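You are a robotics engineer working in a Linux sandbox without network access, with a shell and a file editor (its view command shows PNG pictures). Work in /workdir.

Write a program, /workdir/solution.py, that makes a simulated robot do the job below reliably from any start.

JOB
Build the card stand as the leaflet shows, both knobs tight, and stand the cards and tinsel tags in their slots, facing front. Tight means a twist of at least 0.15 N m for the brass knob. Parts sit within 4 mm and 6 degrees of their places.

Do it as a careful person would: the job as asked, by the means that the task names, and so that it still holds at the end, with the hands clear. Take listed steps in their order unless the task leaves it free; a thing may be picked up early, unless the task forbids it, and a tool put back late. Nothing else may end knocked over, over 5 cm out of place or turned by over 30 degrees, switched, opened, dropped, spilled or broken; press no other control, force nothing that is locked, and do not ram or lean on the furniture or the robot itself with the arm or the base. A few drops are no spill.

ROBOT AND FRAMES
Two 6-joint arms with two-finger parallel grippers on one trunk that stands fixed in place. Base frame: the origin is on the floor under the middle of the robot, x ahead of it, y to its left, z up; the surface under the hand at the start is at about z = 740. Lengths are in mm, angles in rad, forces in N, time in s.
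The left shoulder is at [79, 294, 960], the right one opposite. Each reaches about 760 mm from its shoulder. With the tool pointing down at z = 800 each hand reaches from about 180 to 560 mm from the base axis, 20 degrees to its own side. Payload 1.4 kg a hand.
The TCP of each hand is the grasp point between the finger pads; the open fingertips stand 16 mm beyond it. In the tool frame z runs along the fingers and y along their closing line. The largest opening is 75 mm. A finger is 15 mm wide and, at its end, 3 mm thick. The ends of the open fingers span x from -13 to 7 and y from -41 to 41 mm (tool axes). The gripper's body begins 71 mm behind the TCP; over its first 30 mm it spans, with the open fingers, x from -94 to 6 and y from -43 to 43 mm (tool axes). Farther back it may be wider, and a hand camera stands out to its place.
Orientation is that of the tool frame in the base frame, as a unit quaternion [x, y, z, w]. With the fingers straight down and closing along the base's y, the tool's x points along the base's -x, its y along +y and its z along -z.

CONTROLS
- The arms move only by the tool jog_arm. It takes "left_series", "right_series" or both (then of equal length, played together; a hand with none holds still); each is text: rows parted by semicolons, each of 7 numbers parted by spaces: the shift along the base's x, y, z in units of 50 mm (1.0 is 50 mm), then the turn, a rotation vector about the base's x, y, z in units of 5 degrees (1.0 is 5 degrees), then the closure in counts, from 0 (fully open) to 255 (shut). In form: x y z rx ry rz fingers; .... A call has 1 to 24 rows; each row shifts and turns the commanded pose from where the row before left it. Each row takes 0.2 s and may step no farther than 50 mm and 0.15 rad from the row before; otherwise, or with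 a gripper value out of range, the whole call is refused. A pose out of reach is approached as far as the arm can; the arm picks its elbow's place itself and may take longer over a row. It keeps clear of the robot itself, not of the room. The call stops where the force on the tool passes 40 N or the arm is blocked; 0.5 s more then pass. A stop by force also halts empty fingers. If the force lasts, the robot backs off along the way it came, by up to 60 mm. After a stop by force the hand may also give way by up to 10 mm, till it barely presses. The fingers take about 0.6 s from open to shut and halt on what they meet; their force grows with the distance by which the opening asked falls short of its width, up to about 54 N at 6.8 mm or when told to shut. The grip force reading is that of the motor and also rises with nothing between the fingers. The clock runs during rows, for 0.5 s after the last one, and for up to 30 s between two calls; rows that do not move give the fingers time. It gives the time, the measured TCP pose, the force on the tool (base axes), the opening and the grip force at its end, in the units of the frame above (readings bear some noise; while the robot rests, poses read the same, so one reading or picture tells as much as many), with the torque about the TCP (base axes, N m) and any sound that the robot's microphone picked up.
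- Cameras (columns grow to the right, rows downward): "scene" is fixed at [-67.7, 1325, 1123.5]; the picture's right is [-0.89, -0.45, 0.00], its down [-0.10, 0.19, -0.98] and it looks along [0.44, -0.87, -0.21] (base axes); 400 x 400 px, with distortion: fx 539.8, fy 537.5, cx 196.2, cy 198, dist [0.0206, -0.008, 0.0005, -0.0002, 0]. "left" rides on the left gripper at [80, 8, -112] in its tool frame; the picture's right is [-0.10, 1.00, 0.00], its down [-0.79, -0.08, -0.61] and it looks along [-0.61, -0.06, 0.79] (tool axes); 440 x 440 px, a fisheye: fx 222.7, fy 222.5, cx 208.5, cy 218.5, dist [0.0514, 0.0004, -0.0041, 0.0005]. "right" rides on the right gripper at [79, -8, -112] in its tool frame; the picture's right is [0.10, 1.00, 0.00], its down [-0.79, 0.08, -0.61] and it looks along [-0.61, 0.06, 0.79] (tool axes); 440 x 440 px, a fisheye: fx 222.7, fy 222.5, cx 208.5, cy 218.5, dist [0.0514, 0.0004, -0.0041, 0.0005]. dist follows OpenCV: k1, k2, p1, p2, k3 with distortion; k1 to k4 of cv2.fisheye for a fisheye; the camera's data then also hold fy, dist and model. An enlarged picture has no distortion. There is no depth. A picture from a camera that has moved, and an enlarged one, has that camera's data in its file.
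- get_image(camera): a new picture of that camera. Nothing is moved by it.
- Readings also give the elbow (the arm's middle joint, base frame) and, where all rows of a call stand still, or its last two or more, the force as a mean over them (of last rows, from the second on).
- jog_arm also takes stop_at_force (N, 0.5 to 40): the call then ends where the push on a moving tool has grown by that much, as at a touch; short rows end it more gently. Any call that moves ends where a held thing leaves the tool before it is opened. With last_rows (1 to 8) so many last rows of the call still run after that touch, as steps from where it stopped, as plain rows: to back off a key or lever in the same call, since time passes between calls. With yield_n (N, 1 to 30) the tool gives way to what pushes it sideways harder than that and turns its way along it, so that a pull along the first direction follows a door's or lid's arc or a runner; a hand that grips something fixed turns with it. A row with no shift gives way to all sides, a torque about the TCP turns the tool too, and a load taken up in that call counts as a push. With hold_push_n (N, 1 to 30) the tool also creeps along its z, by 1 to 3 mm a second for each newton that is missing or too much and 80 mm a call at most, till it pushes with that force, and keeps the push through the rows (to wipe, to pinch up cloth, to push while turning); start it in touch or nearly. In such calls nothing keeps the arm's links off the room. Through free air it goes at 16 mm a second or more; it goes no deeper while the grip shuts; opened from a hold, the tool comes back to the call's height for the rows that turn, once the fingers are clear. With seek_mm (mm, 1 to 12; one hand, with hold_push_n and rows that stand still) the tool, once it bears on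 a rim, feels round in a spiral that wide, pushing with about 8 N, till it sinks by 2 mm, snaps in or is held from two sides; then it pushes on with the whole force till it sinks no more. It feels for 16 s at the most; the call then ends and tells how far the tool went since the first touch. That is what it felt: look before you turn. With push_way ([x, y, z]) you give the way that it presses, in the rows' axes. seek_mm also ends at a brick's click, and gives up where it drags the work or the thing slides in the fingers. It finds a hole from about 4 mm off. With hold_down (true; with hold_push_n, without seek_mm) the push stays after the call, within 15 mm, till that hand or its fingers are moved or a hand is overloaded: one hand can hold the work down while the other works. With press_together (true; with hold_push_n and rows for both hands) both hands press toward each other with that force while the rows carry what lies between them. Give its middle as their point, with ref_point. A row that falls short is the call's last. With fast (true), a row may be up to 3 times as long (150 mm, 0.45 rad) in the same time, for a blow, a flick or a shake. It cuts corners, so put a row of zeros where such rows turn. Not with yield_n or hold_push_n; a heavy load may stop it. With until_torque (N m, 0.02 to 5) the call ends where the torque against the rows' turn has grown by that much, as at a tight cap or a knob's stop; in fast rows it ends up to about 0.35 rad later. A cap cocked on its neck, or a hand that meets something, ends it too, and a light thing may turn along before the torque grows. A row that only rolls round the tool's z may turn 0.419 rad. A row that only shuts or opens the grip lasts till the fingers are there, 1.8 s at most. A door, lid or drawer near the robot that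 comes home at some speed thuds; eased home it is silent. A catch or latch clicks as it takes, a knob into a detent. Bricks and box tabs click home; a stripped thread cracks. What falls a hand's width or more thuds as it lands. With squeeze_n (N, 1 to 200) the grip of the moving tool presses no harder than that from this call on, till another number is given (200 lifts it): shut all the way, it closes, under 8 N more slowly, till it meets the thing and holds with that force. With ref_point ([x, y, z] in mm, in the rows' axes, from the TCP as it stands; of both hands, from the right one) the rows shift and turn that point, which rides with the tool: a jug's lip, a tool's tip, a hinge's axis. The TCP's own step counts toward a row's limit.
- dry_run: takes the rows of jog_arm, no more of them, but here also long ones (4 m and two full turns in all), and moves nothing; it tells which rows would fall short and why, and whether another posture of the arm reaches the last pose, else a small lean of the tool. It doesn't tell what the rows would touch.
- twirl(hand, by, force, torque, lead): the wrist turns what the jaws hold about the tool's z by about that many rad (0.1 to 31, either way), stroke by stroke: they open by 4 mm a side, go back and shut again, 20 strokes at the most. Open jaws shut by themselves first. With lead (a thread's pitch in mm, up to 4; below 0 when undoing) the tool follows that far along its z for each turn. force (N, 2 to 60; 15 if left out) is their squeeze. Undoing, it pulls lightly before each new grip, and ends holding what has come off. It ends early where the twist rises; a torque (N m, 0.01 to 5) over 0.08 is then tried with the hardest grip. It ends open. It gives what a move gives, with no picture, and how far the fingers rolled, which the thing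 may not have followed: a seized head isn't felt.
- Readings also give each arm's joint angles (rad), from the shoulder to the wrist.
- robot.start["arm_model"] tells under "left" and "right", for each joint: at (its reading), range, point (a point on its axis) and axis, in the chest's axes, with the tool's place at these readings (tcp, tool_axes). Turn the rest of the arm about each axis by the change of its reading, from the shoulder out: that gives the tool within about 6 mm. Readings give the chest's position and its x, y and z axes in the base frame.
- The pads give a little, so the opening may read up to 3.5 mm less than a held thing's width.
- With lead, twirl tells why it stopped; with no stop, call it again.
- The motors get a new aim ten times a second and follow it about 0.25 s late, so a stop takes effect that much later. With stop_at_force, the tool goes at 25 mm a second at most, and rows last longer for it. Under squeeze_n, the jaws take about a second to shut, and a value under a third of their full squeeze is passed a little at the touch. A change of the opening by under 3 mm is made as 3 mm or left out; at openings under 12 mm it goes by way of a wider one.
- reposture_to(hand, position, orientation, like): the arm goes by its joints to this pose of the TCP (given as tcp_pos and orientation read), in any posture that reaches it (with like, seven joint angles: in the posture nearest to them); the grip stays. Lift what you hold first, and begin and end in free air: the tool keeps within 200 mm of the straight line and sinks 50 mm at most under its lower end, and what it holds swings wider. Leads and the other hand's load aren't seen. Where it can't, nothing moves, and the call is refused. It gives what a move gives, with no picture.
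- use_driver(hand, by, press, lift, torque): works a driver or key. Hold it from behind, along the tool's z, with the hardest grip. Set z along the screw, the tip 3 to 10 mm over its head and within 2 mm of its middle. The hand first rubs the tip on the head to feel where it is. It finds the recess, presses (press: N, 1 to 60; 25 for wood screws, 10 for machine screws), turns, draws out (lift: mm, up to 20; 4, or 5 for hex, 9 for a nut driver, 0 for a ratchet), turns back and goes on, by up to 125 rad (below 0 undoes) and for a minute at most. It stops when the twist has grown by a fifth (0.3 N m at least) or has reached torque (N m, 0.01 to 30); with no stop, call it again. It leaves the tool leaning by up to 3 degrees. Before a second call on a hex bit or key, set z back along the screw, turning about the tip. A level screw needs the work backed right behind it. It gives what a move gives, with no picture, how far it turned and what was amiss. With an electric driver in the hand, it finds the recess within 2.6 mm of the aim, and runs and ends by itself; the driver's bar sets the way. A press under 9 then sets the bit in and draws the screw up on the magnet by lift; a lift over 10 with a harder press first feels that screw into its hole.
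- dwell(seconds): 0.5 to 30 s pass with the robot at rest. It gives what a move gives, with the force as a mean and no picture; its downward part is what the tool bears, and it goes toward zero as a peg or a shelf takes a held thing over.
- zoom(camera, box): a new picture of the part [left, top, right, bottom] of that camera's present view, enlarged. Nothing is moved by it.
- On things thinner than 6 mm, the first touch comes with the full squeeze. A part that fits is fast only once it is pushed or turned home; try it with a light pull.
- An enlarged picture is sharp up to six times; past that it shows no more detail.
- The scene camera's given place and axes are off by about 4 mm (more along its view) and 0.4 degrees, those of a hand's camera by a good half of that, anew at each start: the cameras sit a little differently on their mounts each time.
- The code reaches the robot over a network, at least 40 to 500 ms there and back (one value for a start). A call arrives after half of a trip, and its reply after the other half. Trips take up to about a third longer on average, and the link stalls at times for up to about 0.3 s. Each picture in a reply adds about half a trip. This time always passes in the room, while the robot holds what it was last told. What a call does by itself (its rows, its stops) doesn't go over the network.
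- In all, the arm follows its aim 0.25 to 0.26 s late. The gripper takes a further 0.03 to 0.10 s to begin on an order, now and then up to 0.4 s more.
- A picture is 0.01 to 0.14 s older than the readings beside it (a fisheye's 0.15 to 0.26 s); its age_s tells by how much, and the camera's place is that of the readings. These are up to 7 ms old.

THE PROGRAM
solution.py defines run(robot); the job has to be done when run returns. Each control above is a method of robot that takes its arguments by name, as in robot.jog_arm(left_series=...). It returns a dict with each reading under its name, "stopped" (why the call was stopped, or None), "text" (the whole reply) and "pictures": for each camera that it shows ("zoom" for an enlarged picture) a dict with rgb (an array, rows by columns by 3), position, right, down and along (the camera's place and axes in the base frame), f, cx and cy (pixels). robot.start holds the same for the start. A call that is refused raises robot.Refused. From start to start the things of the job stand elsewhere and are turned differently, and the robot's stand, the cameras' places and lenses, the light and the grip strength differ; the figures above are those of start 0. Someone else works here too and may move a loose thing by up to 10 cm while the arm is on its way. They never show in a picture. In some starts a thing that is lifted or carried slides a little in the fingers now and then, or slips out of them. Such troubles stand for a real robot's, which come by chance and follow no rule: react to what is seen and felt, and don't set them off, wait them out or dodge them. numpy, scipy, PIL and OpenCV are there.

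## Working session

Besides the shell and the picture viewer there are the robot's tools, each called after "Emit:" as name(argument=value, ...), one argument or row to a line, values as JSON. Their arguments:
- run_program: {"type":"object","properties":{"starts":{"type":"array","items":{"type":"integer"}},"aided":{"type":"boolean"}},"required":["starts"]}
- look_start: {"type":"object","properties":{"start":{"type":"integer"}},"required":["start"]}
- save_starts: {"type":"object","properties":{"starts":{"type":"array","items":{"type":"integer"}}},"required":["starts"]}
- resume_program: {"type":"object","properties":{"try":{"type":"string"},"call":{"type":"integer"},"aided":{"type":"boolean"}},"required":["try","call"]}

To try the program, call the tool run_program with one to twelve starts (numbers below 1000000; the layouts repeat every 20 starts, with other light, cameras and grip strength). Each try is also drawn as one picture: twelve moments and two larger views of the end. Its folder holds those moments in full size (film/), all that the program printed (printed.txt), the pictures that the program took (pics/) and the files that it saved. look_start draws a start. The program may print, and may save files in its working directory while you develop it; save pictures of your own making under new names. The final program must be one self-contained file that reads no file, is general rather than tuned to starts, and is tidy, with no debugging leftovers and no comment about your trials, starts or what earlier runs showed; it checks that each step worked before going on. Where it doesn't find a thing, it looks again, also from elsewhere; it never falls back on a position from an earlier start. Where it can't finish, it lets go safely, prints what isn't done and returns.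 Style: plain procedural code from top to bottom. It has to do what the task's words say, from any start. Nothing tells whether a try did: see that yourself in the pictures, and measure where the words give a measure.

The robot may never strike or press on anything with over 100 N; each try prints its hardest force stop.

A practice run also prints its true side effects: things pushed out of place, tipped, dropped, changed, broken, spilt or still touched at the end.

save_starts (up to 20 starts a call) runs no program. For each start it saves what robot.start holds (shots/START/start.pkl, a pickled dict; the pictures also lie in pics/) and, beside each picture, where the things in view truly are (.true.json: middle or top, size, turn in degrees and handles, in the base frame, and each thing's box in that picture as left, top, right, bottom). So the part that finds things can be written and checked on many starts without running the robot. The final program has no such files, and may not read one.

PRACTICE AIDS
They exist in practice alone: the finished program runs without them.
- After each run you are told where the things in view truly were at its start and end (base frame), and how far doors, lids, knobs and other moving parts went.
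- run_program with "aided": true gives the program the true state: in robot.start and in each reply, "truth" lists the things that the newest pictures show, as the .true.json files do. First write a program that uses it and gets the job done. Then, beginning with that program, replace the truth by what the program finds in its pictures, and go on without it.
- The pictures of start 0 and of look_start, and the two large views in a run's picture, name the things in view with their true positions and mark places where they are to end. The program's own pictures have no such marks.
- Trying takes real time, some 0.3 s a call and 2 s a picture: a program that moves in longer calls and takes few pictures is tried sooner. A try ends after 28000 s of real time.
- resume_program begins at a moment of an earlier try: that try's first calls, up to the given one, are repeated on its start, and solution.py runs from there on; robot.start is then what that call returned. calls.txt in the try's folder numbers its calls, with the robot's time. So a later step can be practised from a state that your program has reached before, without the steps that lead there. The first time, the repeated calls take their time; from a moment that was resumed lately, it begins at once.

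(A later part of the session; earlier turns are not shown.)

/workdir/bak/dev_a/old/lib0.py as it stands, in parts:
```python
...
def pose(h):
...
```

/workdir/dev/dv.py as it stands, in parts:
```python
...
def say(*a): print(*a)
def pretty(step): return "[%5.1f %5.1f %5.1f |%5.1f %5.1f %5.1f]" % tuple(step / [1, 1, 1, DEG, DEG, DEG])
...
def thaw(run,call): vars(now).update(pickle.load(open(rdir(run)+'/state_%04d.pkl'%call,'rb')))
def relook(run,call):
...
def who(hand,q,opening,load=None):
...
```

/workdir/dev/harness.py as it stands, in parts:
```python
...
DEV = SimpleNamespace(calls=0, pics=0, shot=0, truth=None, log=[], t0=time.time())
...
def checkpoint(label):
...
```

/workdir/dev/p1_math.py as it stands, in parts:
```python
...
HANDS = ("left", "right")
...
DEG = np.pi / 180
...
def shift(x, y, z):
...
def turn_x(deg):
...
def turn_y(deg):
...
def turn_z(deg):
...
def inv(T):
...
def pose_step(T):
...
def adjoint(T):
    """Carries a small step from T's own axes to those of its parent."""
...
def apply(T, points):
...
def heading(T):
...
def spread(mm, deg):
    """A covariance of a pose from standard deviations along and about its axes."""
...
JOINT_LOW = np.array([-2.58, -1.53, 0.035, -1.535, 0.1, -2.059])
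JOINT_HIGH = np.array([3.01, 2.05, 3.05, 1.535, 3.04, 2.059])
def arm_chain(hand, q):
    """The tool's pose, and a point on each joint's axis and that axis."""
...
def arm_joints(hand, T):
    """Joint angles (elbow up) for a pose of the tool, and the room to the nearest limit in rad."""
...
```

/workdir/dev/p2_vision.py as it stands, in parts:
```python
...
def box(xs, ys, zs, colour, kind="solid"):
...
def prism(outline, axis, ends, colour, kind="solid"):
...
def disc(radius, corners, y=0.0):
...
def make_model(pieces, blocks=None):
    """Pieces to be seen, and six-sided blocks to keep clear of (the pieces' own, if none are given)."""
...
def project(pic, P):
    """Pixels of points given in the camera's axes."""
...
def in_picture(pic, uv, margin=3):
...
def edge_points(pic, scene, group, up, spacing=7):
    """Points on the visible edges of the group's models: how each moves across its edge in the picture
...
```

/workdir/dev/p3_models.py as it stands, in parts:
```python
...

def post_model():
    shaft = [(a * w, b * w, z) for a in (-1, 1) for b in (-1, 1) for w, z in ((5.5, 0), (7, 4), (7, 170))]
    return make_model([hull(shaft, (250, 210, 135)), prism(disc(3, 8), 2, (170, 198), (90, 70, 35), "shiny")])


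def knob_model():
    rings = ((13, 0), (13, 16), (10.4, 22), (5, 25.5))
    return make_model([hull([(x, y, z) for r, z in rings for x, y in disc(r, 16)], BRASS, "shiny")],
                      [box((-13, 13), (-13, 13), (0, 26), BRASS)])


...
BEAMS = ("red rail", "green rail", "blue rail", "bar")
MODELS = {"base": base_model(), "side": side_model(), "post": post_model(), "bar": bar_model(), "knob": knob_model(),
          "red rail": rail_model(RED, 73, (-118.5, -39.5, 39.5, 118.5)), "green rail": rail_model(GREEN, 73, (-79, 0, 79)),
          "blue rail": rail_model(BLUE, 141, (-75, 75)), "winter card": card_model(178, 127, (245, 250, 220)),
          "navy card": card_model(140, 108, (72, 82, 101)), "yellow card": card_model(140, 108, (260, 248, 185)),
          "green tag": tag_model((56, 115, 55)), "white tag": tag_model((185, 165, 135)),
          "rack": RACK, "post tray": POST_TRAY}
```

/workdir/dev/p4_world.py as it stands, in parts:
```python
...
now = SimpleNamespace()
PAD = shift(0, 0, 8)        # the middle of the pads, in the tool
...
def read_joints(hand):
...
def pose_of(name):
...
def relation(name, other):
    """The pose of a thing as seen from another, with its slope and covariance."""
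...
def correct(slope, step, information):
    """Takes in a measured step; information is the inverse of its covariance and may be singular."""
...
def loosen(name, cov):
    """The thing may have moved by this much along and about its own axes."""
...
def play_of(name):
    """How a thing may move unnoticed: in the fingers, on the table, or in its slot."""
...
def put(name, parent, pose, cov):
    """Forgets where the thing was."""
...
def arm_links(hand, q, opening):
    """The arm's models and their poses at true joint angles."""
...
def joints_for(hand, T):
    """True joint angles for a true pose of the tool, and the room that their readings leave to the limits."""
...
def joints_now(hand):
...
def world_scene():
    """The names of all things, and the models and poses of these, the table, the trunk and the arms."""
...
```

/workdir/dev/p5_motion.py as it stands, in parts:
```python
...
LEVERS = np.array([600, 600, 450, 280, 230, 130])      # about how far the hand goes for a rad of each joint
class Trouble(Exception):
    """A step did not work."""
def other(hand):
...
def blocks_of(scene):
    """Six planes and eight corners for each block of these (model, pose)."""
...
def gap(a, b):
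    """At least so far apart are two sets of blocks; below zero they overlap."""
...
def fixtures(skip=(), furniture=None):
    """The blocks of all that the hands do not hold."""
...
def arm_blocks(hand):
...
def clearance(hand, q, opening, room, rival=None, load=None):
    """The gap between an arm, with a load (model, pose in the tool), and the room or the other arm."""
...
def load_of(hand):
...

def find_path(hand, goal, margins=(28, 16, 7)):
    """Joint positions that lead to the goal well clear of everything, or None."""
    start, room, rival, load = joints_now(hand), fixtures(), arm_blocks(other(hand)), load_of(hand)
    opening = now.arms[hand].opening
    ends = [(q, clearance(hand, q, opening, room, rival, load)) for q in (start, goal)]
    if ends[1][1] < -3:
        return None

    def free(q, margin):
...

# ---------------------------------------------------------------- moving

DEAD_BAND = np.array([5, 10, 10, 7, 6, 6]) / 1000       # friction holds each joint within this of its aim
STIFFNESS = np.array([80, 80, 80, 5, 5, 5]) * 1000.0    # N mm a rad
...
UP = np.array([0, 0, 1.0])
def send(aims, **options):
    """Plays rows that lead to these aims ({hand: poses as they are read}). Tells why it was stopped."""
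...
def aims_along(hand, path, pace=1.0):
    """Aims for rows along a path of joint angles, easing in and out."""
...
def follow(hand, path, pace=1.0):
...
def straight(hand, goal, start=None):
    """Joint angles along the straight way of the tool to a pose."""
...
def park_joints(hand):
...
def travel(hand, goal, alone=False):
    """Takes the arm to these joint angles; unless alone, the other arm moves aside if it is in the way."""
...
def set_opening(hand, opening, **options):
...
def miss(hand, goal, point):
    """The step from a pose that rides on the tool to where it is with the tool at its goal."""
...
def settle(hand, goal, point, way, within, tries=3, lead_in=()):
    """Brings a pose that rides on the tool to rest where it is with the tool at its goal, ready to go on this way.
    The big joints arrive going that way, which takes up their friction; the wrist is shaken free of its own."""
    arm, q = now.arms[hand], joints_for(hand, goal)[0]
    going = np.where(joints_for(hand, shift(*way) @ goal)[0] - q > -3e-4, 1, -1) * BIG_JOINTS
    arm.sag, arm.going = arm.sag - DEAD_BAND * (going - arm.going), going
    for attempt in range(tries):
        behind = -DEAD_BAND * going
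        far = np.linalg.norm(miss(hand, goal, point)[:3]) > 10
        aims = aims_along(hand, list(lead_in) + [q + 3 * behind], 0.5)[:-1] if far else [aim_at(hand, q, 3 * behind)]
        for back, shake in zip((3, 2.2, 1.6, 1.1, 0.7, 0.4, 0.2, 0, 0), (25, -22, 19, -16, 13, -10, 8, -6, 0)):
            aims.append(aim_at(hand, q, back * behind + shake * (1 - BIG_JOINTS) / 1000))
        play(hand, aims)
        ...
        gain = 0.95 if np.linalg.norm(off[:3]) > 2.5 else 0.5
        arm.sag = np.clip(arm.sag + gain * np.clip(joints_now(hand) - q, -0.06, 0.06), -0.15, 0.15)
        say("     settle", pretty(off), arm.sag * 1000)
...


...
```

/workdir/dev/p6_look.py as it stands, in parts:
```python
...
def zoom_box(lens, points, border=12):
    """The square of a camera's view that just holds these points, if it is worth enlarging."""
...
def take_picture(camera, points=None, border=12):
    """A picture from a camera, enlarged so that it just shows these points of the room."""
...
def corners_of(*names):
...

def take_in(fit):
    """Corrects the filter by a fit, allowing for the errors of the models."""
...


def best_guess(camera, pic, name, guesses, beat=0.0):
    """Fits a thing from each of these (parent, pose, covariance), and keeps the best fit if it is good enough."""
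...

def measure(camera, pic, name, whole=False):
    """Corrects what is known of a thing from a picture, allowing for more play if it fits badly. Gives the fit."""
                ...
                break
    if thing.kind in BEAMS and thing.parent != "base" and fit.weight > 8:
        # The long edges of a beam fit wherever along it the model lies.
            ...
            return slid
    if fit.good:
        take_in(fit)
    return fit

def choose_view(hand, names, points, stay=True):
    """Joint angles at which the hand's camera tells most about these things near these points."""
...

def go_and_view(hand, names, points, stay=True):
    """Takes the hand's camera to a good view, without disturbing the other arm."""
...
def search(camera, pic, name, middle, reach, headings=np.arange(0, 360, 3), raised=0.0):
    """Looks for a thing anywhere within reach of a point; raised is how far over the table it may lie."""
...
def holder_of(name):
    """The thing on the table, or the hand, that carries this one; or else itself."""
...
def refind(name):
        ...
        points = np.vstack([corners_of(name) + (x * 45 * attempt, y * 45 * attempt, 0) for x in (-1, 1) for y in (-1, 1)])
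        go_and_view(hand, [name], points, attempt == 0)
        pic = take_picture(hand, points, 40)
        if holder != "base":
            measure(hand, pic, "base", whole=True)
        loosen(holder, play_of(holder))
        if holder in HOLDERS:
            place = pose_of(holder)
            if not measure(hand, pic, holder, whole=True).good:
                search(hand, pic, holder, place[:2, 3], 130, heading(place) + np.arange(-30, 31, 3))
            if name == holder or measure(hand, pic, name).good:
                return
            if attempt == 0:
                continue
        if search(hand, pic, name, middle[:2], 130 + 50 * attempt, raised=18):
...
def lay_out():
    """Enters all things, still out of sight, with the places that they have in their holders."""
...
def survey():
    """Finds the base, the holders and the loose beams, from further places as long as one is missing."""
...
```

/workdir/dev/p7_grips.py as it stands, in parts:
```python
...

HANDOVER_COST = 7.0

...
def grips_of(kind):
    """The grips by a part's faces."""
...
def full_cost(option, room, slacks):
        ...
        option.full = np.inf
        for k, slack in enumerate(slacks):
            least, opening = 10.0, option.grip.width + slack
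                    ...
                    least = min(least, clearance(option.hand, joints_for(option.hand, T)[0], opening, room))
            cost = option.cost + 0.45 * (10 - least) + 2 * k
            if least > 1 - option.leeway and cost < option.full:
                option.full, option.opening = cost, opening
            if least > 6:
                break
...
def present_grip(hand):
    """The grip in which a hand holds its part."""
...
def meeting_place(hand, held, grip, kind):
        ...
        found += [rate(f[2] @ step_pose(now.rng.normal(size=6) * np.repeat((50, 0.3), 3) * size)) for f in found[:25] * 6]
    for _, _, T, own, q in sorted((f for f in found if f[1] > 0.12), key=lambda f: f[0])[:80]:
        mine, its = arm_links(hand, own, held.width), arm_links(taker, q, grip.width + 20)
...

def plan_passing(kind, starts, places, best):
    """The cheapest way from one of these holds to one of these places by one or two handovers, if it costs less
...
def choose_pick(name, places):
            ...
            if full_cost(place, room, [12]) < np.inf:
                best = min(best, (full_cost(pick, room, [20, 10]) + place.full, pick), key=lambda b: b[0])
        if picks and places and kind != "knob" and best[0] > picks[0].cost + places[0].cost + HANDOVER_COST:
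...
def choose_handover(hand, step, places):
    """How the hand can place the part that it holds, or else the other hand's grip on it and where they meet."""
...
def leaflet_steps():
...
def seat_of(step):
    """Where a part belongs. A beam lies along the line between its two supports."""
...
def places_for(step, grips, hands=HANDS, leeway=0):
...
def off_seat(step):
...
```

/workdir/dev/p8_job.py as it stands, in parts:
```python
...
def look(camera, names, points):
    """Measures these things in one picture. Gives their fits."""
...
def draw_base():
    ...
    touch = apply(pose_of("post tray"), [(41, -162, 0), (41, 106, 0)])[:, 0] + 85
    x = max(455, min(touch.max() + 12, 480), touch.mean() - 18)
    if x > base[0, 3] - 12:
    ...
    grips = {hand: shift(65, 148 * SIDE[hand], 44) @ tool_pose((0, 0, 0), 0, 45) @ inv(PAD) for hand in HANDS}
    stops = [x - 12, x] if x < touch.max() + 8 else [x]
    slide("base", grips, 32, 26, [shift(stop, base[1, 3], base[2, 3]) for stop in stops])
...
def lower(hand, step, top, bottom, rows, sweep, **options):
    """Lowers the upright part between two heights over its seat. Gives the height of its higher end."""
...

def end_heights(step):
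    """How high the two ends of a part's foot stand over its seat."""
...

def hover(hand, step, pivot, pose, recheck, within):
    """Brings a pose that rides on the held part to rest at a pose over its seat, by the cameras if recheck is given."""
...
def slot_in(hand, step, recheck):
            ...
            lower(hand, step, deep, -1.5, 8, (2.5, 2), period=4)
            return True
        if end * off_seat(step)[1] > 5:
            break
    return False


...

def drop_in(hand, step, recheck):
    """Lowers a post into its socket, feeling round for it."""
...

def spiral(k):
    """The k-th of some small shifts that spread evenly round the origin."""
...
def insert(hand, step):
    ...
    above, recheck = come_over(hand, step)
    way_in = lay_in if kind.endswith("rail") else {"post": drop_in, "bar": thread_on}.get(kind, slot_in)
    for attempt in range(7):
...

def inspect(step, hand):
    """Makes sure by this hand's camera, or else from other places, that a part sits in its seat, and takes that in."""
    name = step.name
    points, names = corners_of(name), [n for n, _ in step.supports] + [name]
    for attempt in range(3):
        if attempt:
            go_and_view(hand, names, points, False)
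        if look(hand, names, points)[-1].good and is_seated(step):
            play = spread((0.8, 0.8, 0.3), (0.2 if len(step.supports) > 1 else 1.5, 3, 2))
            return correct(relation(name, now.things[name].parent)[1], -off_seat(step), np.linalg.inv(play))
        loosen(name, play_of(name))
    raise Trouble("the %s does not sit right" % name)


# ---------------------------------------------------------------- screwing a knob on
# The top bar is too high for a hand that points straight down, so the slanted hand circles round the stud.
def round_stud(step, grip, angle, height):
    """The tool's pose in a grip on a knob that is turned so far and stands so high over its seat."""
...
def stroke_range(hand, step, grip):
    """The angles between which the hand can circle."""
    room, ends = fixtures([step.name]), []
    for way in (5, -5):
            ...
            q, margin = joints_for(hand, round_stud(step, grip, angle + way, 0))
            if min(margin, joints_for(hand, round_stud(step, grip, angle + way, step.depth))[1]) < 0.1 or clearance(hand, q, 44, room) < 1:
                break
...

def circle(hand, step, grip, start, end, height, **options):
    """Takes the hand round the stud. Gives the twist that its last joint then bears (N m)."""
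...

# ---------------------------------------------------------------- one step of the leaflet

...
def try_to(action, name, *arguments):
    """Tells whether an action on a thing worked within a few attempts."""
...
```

```bash
cd /workdir/dev && K=0.62 python3 lk.py 024_start2 4 "34:post tray,post 0,post 1" "89:post tray,post 1" "99:post tray,post 1" "111:post tray,post 1"; python3 er.py 024_start2 "post 1" 86 112 | cut -c1-60; sed -n '/^  8[6-9]/p;/^  9[0-9]/p' ../runs/024_start2/say.txt | cut -c1-120 | tail -22
```

```text
34 right post tray m0.49 w9.0 c0.66 [ -1.2  -1.4  -0.5 | -0.1   0.0  -0.1] sd [  1.0   1.2   1.1 |  0.2   0.3   0.4]
34 right post 0 m0.53 w15.0 c0.49 [ -1.8   3.7  -1.1 | -0.5  -5.7   0.9] sd [  1.6   1.9   4.1 |  0.9   0.7   1.6]
34 right post 1 m0.56 w11.1 c0.39 [  1.6  -1.4  -0.5 | -1.8  -2.1   0.0] sd [  1.5   1.9   4.5 |  0.8   0.6   1.7]
89 left post tray m1.00 w7.1 c0.68 [ -4.1  -1.2   0.3 | -0.2   0.2  -0.2] sd [  0.4   1.6   1.1 |  0.3   0.3   0.3]
89 left post 1 m0.83 w8.8 c0.81 [  0.5  -0.2  -1.1 |  0.0  -0.1  -0.1] sd [  0.6   1.4   1.4 |  0.4   0.3   1.0]
99 left post tray m0.97 w7.4 c0.58 [  1.2  -0.3   0.2 | -0.1  -0.1   0.0] sd [  0.4   0.6   1.1 |  0.5   1.0   0.3]
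99 left post 1 m1.00 w7.7 c0.87 [  1.2  -0.1  -1.7 | -0.0   0.2  -0.8] sd [  0.4   1.3   0.6 |  0.6   0.3   1.3]
111 left post tray m0.81 w7.4 c0.62 [ -1.1  -0.9   2.3 | -0.0   0.2  -0.1] sd [  0.5   0.6   1.1 |  0.5   0.5   0.3]
111 left post 1 m0.79 w10.4 c0.67 [ -3.4  -0.7  -0.9 |  0.3  -0.2   0.4] sd [  0.5   2.7   0.8 |  1.2   0.4   1.7]
86 r post tray err [-3.1  3.8  0.2] base [-1.7  6.2  0.3] sd
89 l post tray err [-3.1  3.7  0.2] base [-1.8  6.1  0.3] sd
97 r post tray err [-4.5  4.2  0.2] base [-2.3  7.   0.3] sd
99 l post tray err [-5.9  5.3 -0.5] base [-2.3  7.   0.2] sd
109 r post tray err [-3.   7.6 -2.7] base [-1.9  7.   0.3] s
111 l post tray err [-2.   3.7 -0.5] base [-1.6  7.   0.3] s
  86    r base        m0.87 w27.9 c0.67 [ -0.3  -0.2   0.2 |  0.0  -0.0  -0.0] 
  86    r post 0      m0.94 w 8.4 c0.58 [  0.3   0.4  -4.7 | -1.4   0.5  -0.3] 
  86    seated? post 0 [  0.4   0.2   0.0 | -1.3   0.3  -0.4] [ 0.2 -0.1]
  86 == do_step post 1 t=171 real=233 pics=22 cpu=13
  89    l post tray   m0.80 w21.9 c0.67 [ -3.8   0.5  -0.1 |  0.2   0.3  -0.3] 
  89    l post 1      m0.80 w 8.8 c0.81 [ -0.1  -0.1   0.4 | -0.0  -0.3  -0.0] 
  89   close_on left post 1 pad [  0.   5. 150.] z [ 0. -1.  0.]
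  90      settle [ -0.6  -0.5   1.0 |  0.4   0.1   0.0] [-4.1 -2.5  0.5  3.1 -1.8 -2.6]
  91      settle [  5.2  -5.6  11.4 |  1.3   1.2   0.0] [ -4.6 -23.4  -7.7   2.6   2.5  -2.4]
  92      settle [  3.8  -4.9  10.4 |  1.7   0.4  -0.1] [ -0.6 -40.4 -16.8   6.1  19.8  -1.1]
  93      settle [  3.3  -4.9  10.1 |  1.2   0.6  -0.1] [ -0.4 -55.2 -29.7  14.2  28.8  -3.1]
  96 TROUBLE post 1 the left hand does not get to its grip
  96   refind post 1
  97    r base        m0.84 w21.5 c0.80 [ -0.7   0.4  -0.8 | -0.0   0.1   0.0] 
  97    r post tray   m0.80 w25.8 c0.72 [  0.1   1.9  -1.0 |  1.0   0.6   0.3] 
  97    r post 1      m0.70 w 7.7 c0.51 [  0.1  -0.4  -1.4 | -0.2  -0.3   0.2] 
  97 == do_step post 1 t=195 real=254 pics=24 cpu=15
  99    l post tray   m0.88 w15.7 c0.57 [  1.9   1.5   1.0 |  0.1   1.3  -0.0] 
  99    l post 1      m1.00 w 7.7 c0.87 [  0.7  -0.0  -0.4 |  0.0   0.2  -0.1] 
  99   close_on left post 1 pad [  0.   5. 110.] z [ 0. -1.  0.]
```

View /workdir/pics/a.png

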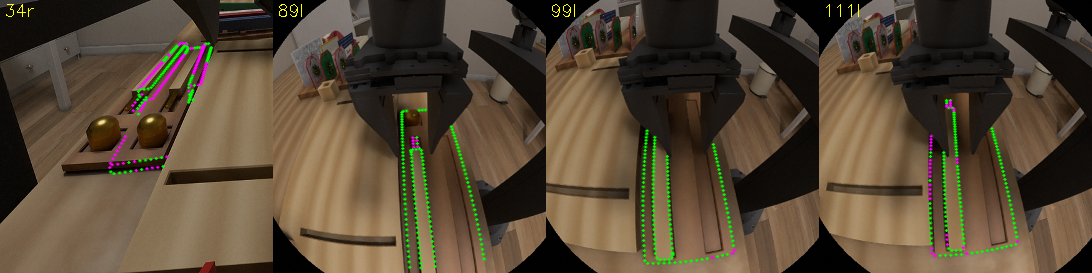

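```bash
cd /workdir/dev && sed -n '/do_step green/,$p' ../runs/024_start8/say.txt | grep -v "^ *[0-9]*    [lr] \|settle" | cut -c1-110 | head -14; cat > k3.py <<'E'
from dv import *
thaw('024_start8',128)
name='green rail'; step=[s for s in leaflet_steps() if s.name==name][0]
hand=now.things[name].parent; print(hand, present_grip(hand).pose.round(2))
places=places_for(step,grips_of(name))
place,grip,meeting=choose_handover(hand,step,places); print(place, grip.pose.round(2), meeting, joints_now(hand), joints_now(other(hand)))
taker=other(hand)
links=arm_links(hand,meeting,22); T=links[0][1]@now.things[name].pose
rival=blocks_of(links+[(MODELS[name],T)])
for b in (np.eye(4),grip.back):
    q,m=joints_for(taker,T@grip.pose@b); its=arm_links(taker,q,grip.width+20)
    print(m,clearance(taker,q,grip.width+20,fixtures(),rival),[[round(gap(blocks_of([a]),blocks_of([c])),1) for a in its] for c in links+[(MODELS[name],T)]])
E
python3 k3.py; grep -h settle ../runs/02[34]*/say.txt | python3 -c "
import sys,re,numpy as np
A=[]
for l in sys.stdin:
    v=[float(x) for x in re.findall(r'-?\d+\.\d*',l.split('settle')[1])]
    if len(v)==12 and np.linalg.norm(v[:3])<2.5: A.append(v[6:])
print(np.percentile(A,[1,10,50,90,99],axis=0).round(0))"
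```

```text
 113 == do_step green rail t=230 real=310 pics=34 cpu=23
 113   refind green rail
 117   close_on left green rail pad [  0. -30.  13.] z [ 1.  -0.3  0. ]
 123   hand_over left
 125 TROUBLE green rail no free way for the right arm
 126   refind base
 128 == do_step green rail t=274 real=361 pics=38 cpu=31
 128   hand_over left
 129 TROUBLE green rail no free way for the right arm
 130   refind base
 131 == do_step green rail t=276 real=371 pics=40 cpu=35
 131   hand_over left
 132 TROUBLE green rail no free way for the right arm
 133   refind base
left [[  0.27  -0.     0.96  -6.66]
 [  0.96  -0.    -0.27 -28.22]
 [  0.     1.     0.    12.97]
 [  0.     0.     0.     1.  ]]
None [[ 0.    1.   -0.    0.  ]
 [ 0.87 -0.   -0.5  34.  ]
 [-0.5   0.   -0.87 20.98]
 [ 0.    0.    0.    1.  ]] [0.61 0.74 1.09 1.12 1.29 1.8 ] [0.6  0.75 1.08 1.13 1.3  1.79] [ 0.19  0.67  1.21  0.85  0.9  -0.9 ]
0.12536215858299268 1.9999999999998863 [[np.float64(19.4), np.float64(90.4), np.float64(105.0), np.float64(230.3)], [np.float64(86.1), np.float64(137.7), np.float64(221.0), np.float64(310.9)], [np.float64(89.7), np.float64(133.7), np.float64(217.0), np.float64(305.8)], [np.float64(180.2), np.float64(125.7), np.float64(200.7), np.float64(295.8)], [np.float64(10.0), np.float64(111.8), np.float64(106.9), np.float64(147.3)]]
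0.19739280785582466 10.941016151377482 [[np.float64(49.2), np.float64(128.5), np.float64(133.9), np.float64(230.5)], [np.float64(89.2), np.float64(161.1), np.float64(234.7), np.float64(341.1)], [np.float64(89.7), np.float64(157.1), np.float64(230.7), np.float64(337.1)], [np.float64(147.2), np.float64(149.1), np.float64(234.0), np.float64(351.4)], [np.float64(18.9), np.float64(160.2), np.float64(158.1), np.float64(148.2)]]
[[-13. -17. -35.  -7.  -8. -21.]
 [-10. -13. -29.  -5.  -5. -19.]
 [ -3.  -9.   1.   3.  -1.  -0.]
 [  2.  15.  12.  19.   7.   2.]
 [  5.  29.  18.  23.  16.   3.]]
```

```bash
cd /workdir/dev && cat >> k3.py <<'E'
now.arms[taker].opening=grip.width+20
goal=joints_for(taker,pose_of(name)@grip.pose@grip.back)[0]; start=joints_now(taker)
room,rival=fixtures(),arm_blocks(hand)
print(goal,[round(clearance(taker,start+(goal-start)*t,42,room,rival)) for t in np.linspace(0,1,15)])
print(who(taker,start,42))
T=pose_of(name)@grip.pose@grip.back
for b in (20,45,80,120):
    q,m=joints_for(taker,T@shift(0,0,-b)); print(b,q,m,clearance(taker,q,42,room,rival))
t=time.time(); print(find_path(taker,goal),time.time()-t)
E
python3 k3.py | tail -12
```

```text
 [ 0.87 -0.   -0.5  34.  ]
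 [-0.5   0.   -0.87 20.98]
 [ 0.    0.    0.    1.  ]] [0.61 0.74 1.09 1.12 1.29 1.8 ] [0.6  0.75 1.08 1.13 1.3  1.79] [ 0.19  0.67  1.21  0.85  0.9  -0.9 ]
0.12536215858299268 1.9999999999998863 [[np.float64(19.4), np.float64(90.4), np.float64(105.0), np.float64(230.3)], [np.float64(86.1), np.float64(137.7), np.float64(221.0), np.float64(310.9)], [np.float64(89.7), np.float64(133.7), np.float64(217.0), np.float64(305.8)], [np.float64(180.2), np.float64(125.7), np.float64(200.7), np.float64(295.8)], [np.float64(10.0), np.float64(111.8), np.float64(106.9), np.float64(147.3)]]
0.19739280785582466 10.941016151377482 [[np.float64(49.2), np.float64(128.5), np.float64(133.9), np.float64(230.5)], [np.float64(89.2), np.float64(161.1), np.float64(234.7), np.float64(341.1)], [np.float64(89.7), np.float64(157.1), np.float64(230.7), np.float64(337.1)], [np.float64(147.2), np.float64(149.1), np.float64(234.0), np.float64(351.4)], [np.float64(18.9), np.float64(160.2), np.float64(158.1), np.float64(148.2)]]
[ 1.09  0.19  2.71 -1.03  2.6  -1.87] [31, 19, 3, -21, -36, -57, -53, -56, -49, -47, -38, -24, -11, -3, 11]
[(np.float64(51.5), 'hand4', 'side 1'), (np.float64(51.5), 'hand7', 'side 1'), (np.float64(68.3), 'hand4', 'tag 6'), (np.float64(77.3), 'hand3', 'navy card')]
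20 [ 1.16  0.13  2.74 -0.96  2.66 -1.83] 0.2509922922402654 15.061788438264443
45 [ 1.26  0.06  2.76 -0.82  2.75 -1.74] 0.2541922845759793 -6.858845125150552
80 [ 1.4  -0.05  2.74 -0.48  2.87 -1.52] 0.12955245931047124 -40.74312042629478
120 [ 1.58 -0.04  2.55  0.39  2.98 -0.82] 0.025718973785883302 -37.358440833598124
None 1.226658582687378
```

```bash
cd /workdir/dev && sed -n '/^ 150   close_on/,/^ 163/p' ../runs/024_start2/say.txt | cut -c1-110 | head -14; cat > k4.py <<'E'
from dv import *
thaw('024_start2',156)
hand='right'; step=[s for s in leaflet_steps() if s.name=='bar'][0]
for h in HANDS:
    q=joints_now(h); print(h,q,clearance(h,q,now.arms[h].opening,fixtures(),arm_blocks(other(h)),load_of(h)), now.arms[h].opening)
above = seat_of(step) @ shift(0, 0, step.depth + 22) @ inv(now.things['bar'].pose)
g=joints_for(hand,above); print(g, clearance(hand,g[0],0,fixtures(),arm_blocks('left'),load_of(hand)), who(hand,g[0],0,load_of(hand)))
for k in range(3):
    t=time.time(); p=find_path('left',park_joints('left')); print(p if p is None else len(p),time.time()-t)
    t=time.time(); p=find_path(hand,g[0]); print(p if p is None else len(p),time.time()-t)
E
python3 k4.py
```

```text
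 150   close_on right bar pad [  0. -30.  10.] z [-1.   0.3 -0. ]
 151      settle [ -0.1  -0.9   1.1 |  0.1   0.0  -0.2] [-3.4  9.3  1.2 -2.5  1.5  2.4]
 152      settle [  3.6  -0.1  -1.0 | -0.0   0.4  -0.4] [-4.1 -4.9  2.9 -1.6  7.8  0.6]
 153      settle [  0.5   0.0   0.6 |  0.1   0.4   0.3] [-4.9 -5.6  1.   4.5 11.2 -5.2]
 156 == insert right bar t=321 real=395 pics=39 cpu=24
 156 TROUBLE bar no free way for the right arm
 157    r bar         m0.93 w 5.1 c0.72 [ -0.1  -0.3   0.3 | -0.4   0.0   0.5] 
 157   refind base
 159    l base        m0.88 w73.7 c0.89 [ -2.0   1.1   1.0 | -0.1  -0.3  -0.3] 
 159 == do_step bar t=328 real=409 pics=41 cpu=27
 159 == insert right bar t=328 real=409 pics=41 cpu=27
 163    r post 0      m0.95 w 3.2 c0.70 [ -1.2   1.1  -0.1 | -0.0   0.1   0.1] 
left [ 1.19  0.49  2.11 -0.81  2.64  0.85] 9.00539526535107 38.0
right [0.02 0.44 2.06 0.44 0.41 1.91] 9.005395265351126 0.0
(array([ 0.81,  0.81,  1.63, -0.87,  2.62, -1.57]), np.float64(0.39450536132797365)) -59.36303973340296 [(np.float64(21.5), 'load', 'post 0'), (np.float64(22.4), 'load', 'post 1'), (np.float64(32.9), 'hand9', 'post 0'), (np.float64(33.0), 'hand6', 'post 0')]
None 0.6949472427368164
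None 0.0031855106353759766
4 0.19712281227111816
None 0.0032110214233398438
5 0.5566587448120117
None 0.0033626556396484375
```

```bash
cd /workdir/dev && cp -r /workdir/dev /workdir/bak/dev_ctx6_start 2>/dev/null; python3 - <<'E'
import re
s=open('p5_motion.py').read()
a=s.index('def find_path'); b=s.index('# ---------------------------------------------------------------- moving')
s=s[:a]+'''def find_path(hand, goal, margins=(28, 16, 7, 7, 7), start=None, rival=None):
    """Joint positions that lead to the goal well clear of everything, or None. With a start and a rival's blocks,
    it is for the empty hand at a later time."""
    room, opening, load = fixtures(), 45, None
    if start is None:
        start, rival, opening, load = joints_now(hand), arm_blocks(other(hand)), now.arms[hand].opening, load_of(hand)
    ends = [(q, clearance(hand, q, opening, room, rival, load)) for q in (start, goal)]
    if ends[1][1] < -3:
        return None

    def free(q, margin):
        need = min([margin] + [g - 2 + 0.005 * margin * np.linalg.norm((q - end) * LEVERS) for end, g in ends])
        return clearance(hand, q, opening, room, rival, load) > need

    def way_is_free(a, b, margin):
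        count = int(np.linalg.norm((b - a) * LEVERS) / 14) + 2
        return all(free(a + (b - a) * k / count, margin) for k in sorted(range(1, count), key=lambda k: -(k & -k)))

    if way_is_free(start, goal, margins[0]):
        return [start, goal]
    tools = [arm_links(hand, q, opening)[0][1] for q in (start, goal)]
    for margin in margins:
        drawn = [joints_for(hand, shift(-x, 0, z) @ T @ shift(0, 0, -back))[0] for T in tools
                 for x, z, back in ((0, 35, 0), (15, 70, 0), (0, 120, 0), (40, 170, 0), (0, 0, 45), (0, 40, 80), (60, 60, 0))]
        for k in range(1600 // margin):
            between = start + (goal - start) * now.rng.choice([0, 1, now.rng.random()])
            lifted = shift(*now.rng.normal((-20, 0, 90), 45)) @ arm_links(hand, between, opening)[0][1]
            aside = now.rng.normal(size=6) * 60 / LEVERS
            drawn.append((joints_for(hand, lifted)[0], between + aside * now.rng.uniform(0.4, 2),
                          between + (park_joints(hand) - between) * now.rng.uniform(0, 0.7) + aside)[k % 3])
        drawn = np.clip(drawn, JOINT_LOW + 0.08, JOINT_HIGH - 0.08)
        nodes, checked = np.array([start, goal] + [q for q in drawn if q[2] > 0.5 and free(q, margin)]), set()
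        lengths = np.linalg.norm((nodes[:, None] - nodes) * LEVERS, axis=2)
        lengths = lengths + 50 + 0.002 * lengths ** 2
        for _ in range(400):
            total, before = dijkstra(lengths, indices=1, return_predecessors=True)
            if total[0] > 1e5:
                break
            route = [0]
            while route[-1] != 1:
                route.append(before[route[-1]])
            for i, j in zip(route, route[1:]):
                if (i, j) not in checked and not way_is_free(nodes[i], nodes[j], margin):
                    lengths[i, j] = lengths[j, i] = 1e6
                    break
                checked.add((i, j))
            else:
                for k in range(len(route) - 2, 0, -1):
                    if way_is_free(nodes[route[k - 1]], nodes[route[k + 1]], margin):
                        del route[k]
                return nodes[route]
    return None


'''+s[b:]
open('p5_motion.py','w').write(s)
E
python3 k4.py | tail -6; cat >> k3.py <<'E'
for k in range(3):
    t=time.time(); p=find_path(taker,goal); print(p if p is None else len(p),time.time()-t)
E
python3 k3.py | tail -4
```

```text
4 0.5249626636505127
None 0.0031890869140625
4 0.5979321002960205
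None 0.003173828125
4 0.8472850322723389
None 0.003342151641845703
 [ 1.09  0.19  2.71 -1.03  2.6  -1.87]] 2.7950756549835205
5 2.0482685565948486
None 2.943971633911133
None 2.84860897064209
```

```bash
cd /workdir/dev && python3 - <<'E'
def sub(f,a,b,n=1):
    s=open(f).read(); assert s.count(a)>=1,(f,a); open(f,'w').write(s.replace(a,b) if n==0 else s.replace(a,b,n))
def cut(f,a,b,new):
    s=open(f).read(); i=s.index(a); j=s.index(b,i); open(f,'w').write(s[:i]+new+s[j:])
open('ed.py','w').write('''def sub(f,a,b,n=1):
    s=open(f).read(); assert s.count(a)>=1,(f,a); open(f,'w').write(s.replace(a,b) if n==0 else s.replace(a,b,n))
def cut(f,a,b,new):
    s=open(f).read(); i=s.index(a); j=s.index(b,i) if b else len(s); open(f,'w').write(s[:i]+new+s[j:])
''')
# models
cut('p3_models.py','def post_model','def knob_model','''def post_model():
    return make_model([box((-7, 7), (-7, 7), (0, 170), (250, 210, 135)), prism(disc(3, 8), 2, (170, 197.5), (90, 70, 35), "shiny")])


''')
# settle
sub('p5_motion.py','''    arm.sag, arm.going = arm.sag - DEAD_BAND * (going - arm.going), going
    for attempt in range(tries):''','''    unhindered = arm.sag - DEAD_BAND * (going - arm.going)
    arm.sag, arm.going = unhindered, going
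    for attempt in range(tries):''')
sub('p5_motion.py','np.clip(joints_now(hand) - q, -0.06, 0.06), -0.15, 0.15)','(joints_now(hand) - q), -0.05, 0.05)')
sub('p5_motion.py','np.clip(arm.sag + gain * (joints','np.clip(arm.sag + gain * (joints')
sub('p5_motion.py','''            return True
    return False


def creep''','''            return
        if attempt and np.linalg.norm(off[:3]) > 7:
            arm.sag = unhindered
            return


def creep''')
# measure
cut('p6_look.py','    if thing.kind in BEAMS and thing.parent != "base"','    if fit.good:\n        take_in','''    if fit.weight > 8 and (thing.kind in BEAMS and holder_of(name) != "base" or thing.kind == "post" and thing.parent in HANDS):
        # Long edges fit wherever along them the model lies.
        slides = [(0, y, 0) for y in range(15, 91, 15)] if thing.kind in BEAMS else [(0, 0, z) for z in (4, 8, 13, 20)]
        doubt = spread((1, 8, 3), 1.5) if thing.kind in BEAMS else spread((1.5, 1.5, 2.5), 1.5)
        along = [(thing.parent, thing.pose @ shift(*np.multiply(way, s)), doubt) for way in slides for s in (-1, 1)]
        slid = best_guess(camera, pic, name, along, max(fit.merit, 0) + 0.6 + 0.04 * fit.weight)
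        if slid:
            say("   slid", name)
            return slid
''')
cut('p6_look.py','def choose_view','def go_and_view','''def ends_of(name):
    """The two points of a part's foot that have to meet its seat."""
    kind = now.things[name].kind
    half = min(MODELS[kind]["high"][1], 148 if kind == "bar" else 118)
    return np.array([(0, -half, 0), (0, half, 0)])


def doubt_about(names, information=0.0):
    """How unsure (mm) the ends of the first thing are against the others, or else in the room, given this further
    information on the steps of the things and of a camera."""
    poses, slopes = zip(*map(locate, names))
    cov = block_diag(np.vstack(slopes) @ now.cov @ np.vstack(slopes).T, spread(3, 0.5))
    cov = np.linalg.solve(np.eye(len(cov)) + np.dot(cov, information), cov)
    variances = []
    for end in ends_of(names[0]):
        point, slope = poses[0] @ shift(*end), np.zeros((3, len(cov)))
        slope[:, :6] = adjoint(shift(*-end))[:3]
        if len(names) > 1:
            k = 1 + np.argmin([np.linalg.norm((T - point)[:2, 3]) for T in poses[1:]])
            slope[:, 6 * k:6 * k + 6] = -adjoint(inv(point) @ poses[k])[:3]
        variances.append(np.diag(slope @ cov @ slope.T) @ (1, 0.7, 0.3))
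    return np.sqrt(np.mean(variances))


def choose_view(hand, names, points, stay=True):
    """Joint angles at which the hand's camera, showing these points, tells most about the first thing's place among the others."""
    room, rival, start = fixtures(), arm_blocks(other(hand)), joints_now(hand)
    middle, mount, lens = points.mean(0), now.things[hand + " camera"].pose, now.lenses[hand]
    size, opening = np.linalg.norm(points - middle, axis=1).max(), now.arms[hand].opening
    candidates = [(0.0, start)] if stay and clearance(hand, start, opening, room, rival) > 20 else []
    for _ in range(2000):
        azimuth, elevation = now.rng.uniform(-115, 115), now.rng.uniform(5, 70)
        pose = shift(*middle) @ turn_z(azimuth) @ turn_y(elevation) @ shift(-now.rng.uniform(190, 270) - 0.4 * size, 0, 0)
        pose = pose @ turn_y(90) @ turn_z(90) @ turn_x(-now.rng.uniform(12, 28)) @ turn_y(now.rng.uniform(-15, 15))
        q, margin = joints_for(hand, pose @ inv(mount))
        if margin > 0.1 and clearance(hand, q, opening, room, rival) > 30:
            candidates.append((0.4 + np.linalg.norm((q - start) * LEVERS) / 1500, q))
            if len(candidates) == 24:
                break
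    all_names, scene = world_scene()
    own = len(all_names) + 2 + 4 * HANDS.index(hand)
    best = np.inf, start
    for cost, q in candidates:
        scene[own:own + 4] = arm_links(hand, q, opening)
        camera = scene[own][1] @ mount
        view, seen = [(model, inv(camera) @ T) for model, T in scene], apply(inv(camera), points)
        part = np.array(zoom_box(lens, seen) or (0, 0, 440, 440))
        zoom, information = max(1, 330 / (part[2] - part[0])), np.zeros((6 * len(names) + 6,) * 2)
        for k, index in enumerate(map(all_names.index, names)):
            found = edge_points(lens, view, [index], camera[2, :3])
            if found:
                shown = np.all((found["uv"] > part[:2]) & (found["uv"] < part[2:]), axis=1)
                J = found["J"][shown] * zoom * np.sqrt(found["share"][shown, None])
                slope = np.hstack([np.eye(6, 6 * len(names), 6 * k), -adjoint(inv(view[index][1]))])
                information += slope.T @ tempered(J.T @ J) @ slope
        cost += 30 * np.mean(~in_picture(lens, project(lens, seen), 10)) + 7 * np.log(doubt_about(names, information) + 0.2)
        best = min(best, (cost, q), key=lambda b: b[0])
    return best[1]


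''')
cut('p6_look.py','def take_in','def best_guess','''def tempered(information, whole=False):
    """What is left of a fit's information when the errors of the models are allowed for."""
    floor = spread(1.0, 0.4) if whole else spread(0.15, 0.08)
    return np.linalg.solve(2 * np.eye(6) + information @ floor, information)


def take_in(fit):
    prior, raw = fit.cov + spread(0.02, 0.01), fit.information + spread(1e-4, 1e-2)
    correct(fit.slope, fit.step + np.linalg.solve(raw, np.linalg.solve(prior, fit.step)), tempered(raw, fit.whole))


''')
sub('p6_look.py','''            if not measure(hand, pic, holder, whole=True).good:
                search(hand, pic, holder, place[:2, 3], 130, heading(place) + np.arange(-30, 31, 3))
            if name == holder or measure(hand, pic, name).good:
                return
            if attempt == 0:
                continue''','''            fit = measure(hand, pic, holder, whole=True)
            if not fit.good or fit.matched < 0.66:
                fit = search(hand, pic, holder, place[:2, 3], 130, heading(place) + np.arange(-30, 31, 3))
            if name != holder:
                fit = measure(hand, pic, name)
            if fit and fit.good and fit.matched > 0.62 - 0.06 * attempt:
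                return
            if attempt == 0 or name == holder:
                continue''')
sub('p6_look.py','''        go_and_view(hand, [name], points, attempt == 0)
        pic = take_picture(hand, points, 40)
        if holder != "base":
            measure(hand, pic, "base", whole=True)
        loosen(holder, play_of(holder))
''','''        loosen(holder, play_of(holder))
        go_and_view(hand, [name], points, attempt == 0)
        pic = take_picture(hand, points, 40)
        if holder != "base":
            measure(hand, pic, "base", whole=True)
''')
# grips
sub('p7_grips.py','cost = option.cost + 0.45 * (10 - least) + 2 * k','cost = option.cost + 0.06 * ((10 - least) ** 2 + (10 - slack / 2) ** 2)')
sub('p7_grips.py','for k, slack in enumerate(slacks):','for slack in slacks:')
sub('p7_grips.py','if least > 6:','if least > 8:')
sub('p7_grips.py','[20, 10]','PICK_SLACKS',0)
sub('p7_grips.py','HANDOVER_COST = 7.0','HANDOVER_COST, PICK_SLACKS = 7.0, (20, 14, 10)')
cut('p7_grips.py','    for _, _, T, own, q in sorted((f for f in found if f[1] > 0.12)','def plan_passing','''    searches = 0
    for _, _, T, own, q in sorted((f for f in found if f[1] > 0.12), key=lambda f: f[0])[:80]:
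        mine, its = arm_links(hand, own, held.width), arm_links(taker, q, grip.width + 20)
        behind, away = joints_for(taker, T @ between @ grip.back)[0], joints_for(hand, T @ held.back)[0]
        if (min(gap(blocks_of(mine[1:]), blocks_of(its)), gap(blocks_of(mine), blocks_of(its[1:]))) > 15
                and clearance(hand, own, held.width, room, None, load) > 25 and clearance(taker, q, 50, room) > 25
                and clearance(taker, behind, 50, room) > 20):
            part, searches = [(load[0], T @ load[1])], searches + 1
            if all(find_path(arm, park_joints(arm), (16,), start, blocks_of(links + part)) is not None
                   for arm, start, links in ((taker, behind, mine), (hand, away, its))):
                now.meetings[hand] = now.meetings[hand][-20:] + [T]
                return own
            if searches == 3:
                break
    return None


''')
# job
sub('p8_job.py','x = max(455, min(touch.max() + 12, 480), touch.mean() - 18)','x = max(455, min(touch.max() + 16, 480), touch.mean() - 16)')
sub('p8_job.py','stops = [x - 12, x] if x < touch.max() + 8 else [x]','stops = [x - 16, x] if x < touch.max() + 10 else [x]')
cut('p8_job.py','def end_heights','def hover','''def end_offsets(step):
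    """How far the two ends of a part's foot are from their places."""
    return apply(inv(seat_of(step)) @ pose_of(step.name), ends_of(step.name)) - ends_of(step.name)


def end_heights(step):
    return end_offsets(step)[:, 2]


def is_seated(step, height=2.8):
    off = off_seat(step)
    say("   seated?", step.name, pretty(off), end_heights(step))
    return np.all(np.abs(end_offsets(step)) < (3.5, 3.5, height)) and np.linalg.norm(off[3:]) < 6 * DEG


''')
cut('p8_job.py','def drop_in','def spiral','''def drop_in(hand, step, recheck, sweep=4.5):
    """Lowers a post into its socket, or the bar over the studs, feeling round for the holes."""
    rim, post = step.depth, step.name != "bar"
    hover(hand, step, np.eye(4), shift(0, 0, rim + 3), recheck, (0.8, 0.8, 2))
    for top, bottom, rows, wide in ((rim + 2, rim - 5, 22 if post else 8, sweep * post), (rim - 5, rim - 11, 10, 2)):
        height = lower(hand, step, top, bottom, rows, (wide, wide))
        if height > bottom + 3:
            if post:
                # It stands on the socket's rim, which tells how far it reaches down from the fingers.
                loosen(step.name, spread((0, 0, 2), 0))
                correct(relation(step.name, "base")[1], (rim - height) * np.eye(6)[2], np.diag(np.eye(6)[2]))
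            return False
    return lower(hand, step, rim - 11, -1.5, 14, (1.5, 1.5), period=4) < 8


def come_over(hand, step):
    """Brings the held part over its seat and measures both, with the other hand's camera from as many places as it takes.
    Gives the tool's pose there, and a function that measures them again."""
    name, watcher = step.name, other(hand)
    thing, supports = now.things[name], [n for n, _ in step.supports]
    above = seat_of(step) @ shift(0, 0, step.depth + 22) @ inv(thing.pose)
    travel(hand, joints_for(hand, above)[0])
    half, top = MODELS[thing.kind]["high"][1:]
    wide, near = (apply(seat_of(step), list(product((-15, 15), (-half - 12, half + 12), (-10, step.depth + 25 + up))))
                  for up in (top, min(top, 50)))
    landmarks = ["bar"] + supports if thing.kind == "knob" else supports

    def recheck(points=near):
        fits = np.array([[fit.good for fit in look(camera, landmarks + [name], points)] for camera in (hand, watcher)])
        if not fits[:, -1].any():
            raise Trouble("the %s is not seen" % name)
        if not fits[:, :-1].any():
            raise Trouble("the place for the %s is not seen" % name)

    go_and_view(watcher, [name] + landmarks, wide)
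    recheck(wide)
    for _ in range(2):
        say("   doubt", doubt_about([name] + landmarks))
        if doubt_about([name] + landmarks) > 0.8:
            go_and_view(watcher, [name] + landmarks, near)
            look(watcher, landmarks + [name], near)
    say("   doubt", doubt_about([name] + landmarks))
    return above, recheck


''')
sub('p8_job.py','''lay_in if kind.endswith("rail") else {"post": drop_in, "bar": thread_on}.get(kind, slot_in)''','''lay_in if kind.endswith("rail") else drop_in if kind in ("post", "bar") else slot_in''')
cut('p8_job.py','def inspect','# ---------------------------------------------------------------- screwing','''def inspect(step, hand):
    """Makes sure by this hand's camera, or else from other places, that a part sits in its seat, and takes that in."""
    name, supports = step.name, [n for n, _ in step.supports]
    tilt = (0.3, 0.3, 2) if now.things[name].kind == "post" else (0.2 if len(supports) > 1 else 1.5, 3, 2)
    for attempt in range(3):
        if attempt:
            go_and_view(hand, [name] + supports, corners_of(name), False)
        if look(hand, supports + [name], corners_of(name))[-1].good and is_seated(step):
            return correct(relation(name, now.things[name].parent)[1], -off_seat(step), np.linalg.inv(spread((0.7, 0.7, 0.3), tilt)))
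        loosen(name, play_of(name))
    raise Trouble("the %s does not sit right" % name)


''')
sub('p8_job.py','room, ends = fixtures([step.name]), []','room, ends = fixtures([step.name, "bar", step.supports[0][0]]), []')
sub('p8_job.py','or clearance(hand, q, 44, room) < 1:','or clearance(hand, q, 44, room) < 8:')
E
grep -n "return True\|return False\|= settle\|if settle\|not settle" p5_motion.py p8_job.py | head; grep -n "def spread" -A4 p1_math.py; cat > k5.py <<'E'
from dv import *
for run,call,names in (('024_start2',166,['bar']),('024_start2',164,['bar']),('024_start2',61,['post 0']),('024_start2',58,['post 0']),('024_start2',76,['post 0']),('024_start2',121,['post 1']),('024_start2',129,['post 1']),('024_start2',133,['post 1'])):
    cam,pic=relook(run,call)
    for n in names:
        before=now.things[n].pose.copy(); t=time.time(); f=measure(cam,pic,n); print(call,cam,n,'m%.2f w%.1f'%(f.matched,f.weight),pretty(pose_step(inv(before)@now.things[n].pose)),'%.1f'%(time.time()-t))
cam,pic=relook('024_start2',164); print(doubt_about(['bar','post 0','post 1']))
t=time.time(); q=choose_view('left',['bar','post 0','post 1'],corners_of('bar')); print(q,(arm_links('left',q,0)[0][1]@now.things['left camera'].pose).round(2),time.time()-t)
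E
python3 k5.py
```

```text
p8_job.py:210:        return False
p8_job.py:216:            return True
p8_job.py:219:    return False
p8_job.py:241:            return False
p8_job.py:388:            return True
p8_job.py:392:    return False
90:def spread(mm, deg):
91-    """A covariance of a pose from standard deviations along and about its axes."""
92-    return np.diag(np.concatenate([np.ones(3) * mm, np.ones(3) * deg * DEG]) ** 2)
93-
94-
166 right bar m0.85 w8.0 [  0.1   0.0  -0.0 |  0.0   0.0   0.0] 0.5
164 left bar m0.97 w40.9 [  0.2  10.7   0.1 | -0.1  -0.5  -0.7] 1.0
61 right post 0 m0.93 w7.2 [  0.0   0.0  -0.1 |  0.0   0.1  -0.1] 0.0
58 right post 0 m1.00 w6.7 [ -2.5   0.0   2.8 |  0.0   0.4  -0.1] 0.0
76 right post 0 m0.85 w7.1 [ -0.1   0.0  -0.1 |  0.0   0.3  -0.1] 0.0
121 right post 1 m0.98 w6.4 [  0.0  -0.5   0.0 | -0.3  -0.0   0.2] 0.0
129 right post 1 m0.98 w4.9 [  0.1   0.4  -0.3 | -0.1  -0.0   0.2] 0.0
133 right post 1 m1.00 w5.0 [  0.1   0.1  -0.0 | -0.0   0.7   0.3] 0.0
10.042425019525584
[ 0.39  0.58  0.67  1.16  1.14 -0.35] [[   0.85    0.04    0.53  429.46]
 [   0.53   -0.08   -0.84  169.81]
 [   0.01    1.     -0.09 1131.03]
 [   0.      0.      0.      1.  ]] 0.5108811855316162
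```

```bash
cd /workdir/dev && python3 - <<'E'
from ed import *
sub('p6_look.py','if fit.weight > 8 and (thing.kind in BEAMS','if fit.weight > 6 and (thing.kind in BEAMS')
cut('p8_job.py','def circle','# ---------------------------------------------------------------- one step','''def circle(hand, step, grip, start, end, height):
    """Takes the hand round the stud. Gives the twist that its wrist then bears against a clockwise turn (N m)."""
    angles = np.interp(np.linspace(0, 1, 3 + int(abs(end - start) / 8))[1:], (0, 0.1, 0.85, 1), (0, 0.06, 0.92, 1)) * (end - start) + start
    path = [joints_for(hand, round_stud(step, grip, angle, height))[0] for angle in angles]
    creep(hand, path, np.zeros(len(path)))
    strain = (arm_joints(hand, now.arms[hand].aim)[0] + now.arms[hand].sag - read_joints(hand)) * STIFFNESS / 1000
    T = inv(seat_of(step)) @ pose_of(hand) @ inv(grip)
    say("     circle %.0f" % end, T[:3, 3], "ang %.1f" % heading(T), strain.round(2), now.reply[hand + "_wrist_torque"], now.reply[hand + "_contact_force"], now.reply[hand + "_width"], now.reply["text"].split("sound")[-1][:60] if "sound" in now.reply["text"] else "")
    return -strain[5] / arm_chain(hand, path[-1])[2][5][2]


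def screw_on(hand, step):
    name, rim = step.name, step.depth
    above, recheck = come_over(hand, step)
    hover(hand, step, np.eye(4), shift(0, 0, rim + 3), recheck, (0.7, 0.7, 2))
    lower(hand, step, rim + 2, rim - 6, 12, (0, 0))
    recheck()
    grip, height = inv(now.things[name].pose), off_seat(step)[2]
    first, last = stroke_range(hand, step, grip)
    say("range", first, last, grip[:3, 2], pretty(off_seat(step)))
    checkpoint("on stud")
    circle(hand, step, grip, 0, last, height - 3)
    recheck()
    say("first", pretty(off_seat(step)))
    put(name, step.supports[0][0], step.supports[0][1] @ shift(0, 0, off_seat(step)[2]), spread((1, 1, 1.5), 2))
    now.arms[hand].held = None
    points = apply(seat_of(step), list(product((-25, 25), (-25, 25), (-30, 45))))
    for stroke in range(40):
        set_opening(hand, 42)
        circle(hand, step, grip, last, first, height)
        if stroke % 3 == 0:
            loosen(name, spread((0.5, 0.5, 1), 1))
            if not look(other(hand), ["bar", step.supports[0][0], name], points)[-1].good:
                raise SystemError("knob lost")
            height = max(0, off_seat(step)[2])
            say("knob at", off_seat(step)[:3], [t["centre"] for t in (DEV.truth or []) if "knob" in t["name"] and t["centre"][2] > 900])
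        goal = round_stud(step, grip, first, height)
        if np.linalg.norm(miss(hand, goal, PAD)[:3]) > 3:
            settle(hand, goal, PAD, -UP, (2, 2, 2), 2)
        set_opening(hand, 0, squeeze_n=12)
        twist = circle(hand, step, grip, first, last, height)
        say("stroke", stroke, "twist %.2f" % twist)
        if twist > 0.15:
            break
    set_opening(hand, 42)
    circle(hand, step, grip, last, 0, height)
    set_opening(hand, 0, squeeze_n=25)
    for angle in range(0, -30, -3):
        twist = circle(hand, step, grip, angle, angle - 3, height)
        say("tighten %.2f" % twist)
        if twist > 0.35:
            break
    now.arms[hand].opening = 0
    send({hand: aims_along(hand, [joints_now(hand)])[-1:]})
    set_opening(hand, 44, squeeze_n=200)
    follow(hand, straight(hand, pose_of(hand) @ shift(0, 0, -45)), 0.4)


''')
E
cat > x1.py <<'E'
def experiment():
    lay_out(); survey()
    home = pose_of("rack"); y=pose_of("base")[1,3]
    assert try_to(draw_base, "base")
    steps=leaflet_steps()
    for st in steps[:10]: assert try_to(do_step, st.name, st)
    checkpoint("rack")
    assert try_to(slide_rack, "rack", shift(min(0, 245 - home[0, 3]), 0, 0) @ home)
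    for st in steps[10:]: try_to(do_step, st.name, st)
    try_to(slide_rack, "rack", home)
E
python3 mk.py x1.py && cat dg.sh
```

```text
2127 lines
#!/bin/bash
# dg.sh RUN from to [all]
f=$(ls -d /workdir/runs/$1*)/say.txt
if [ -z "$4" ]; then awk -v a=$2 -v b=$3 '$1>=a && $1<=b' $f | grep -v "^ *[0-9]* *[lrs] [a-z]\|settle" | sed 's/  */ /g; s/\[ /[/g; s/ real=.*//' | cut -c1-150
else awk -v a=$2 -v b=$3 '$1>=a && $1<=b' $f | sed 's/  */ /g; s/\[ /[/g; s/ real=.*//; s/\(settle \[[^]]*\]\).*/\1/' | cut -c1-150; fi
```

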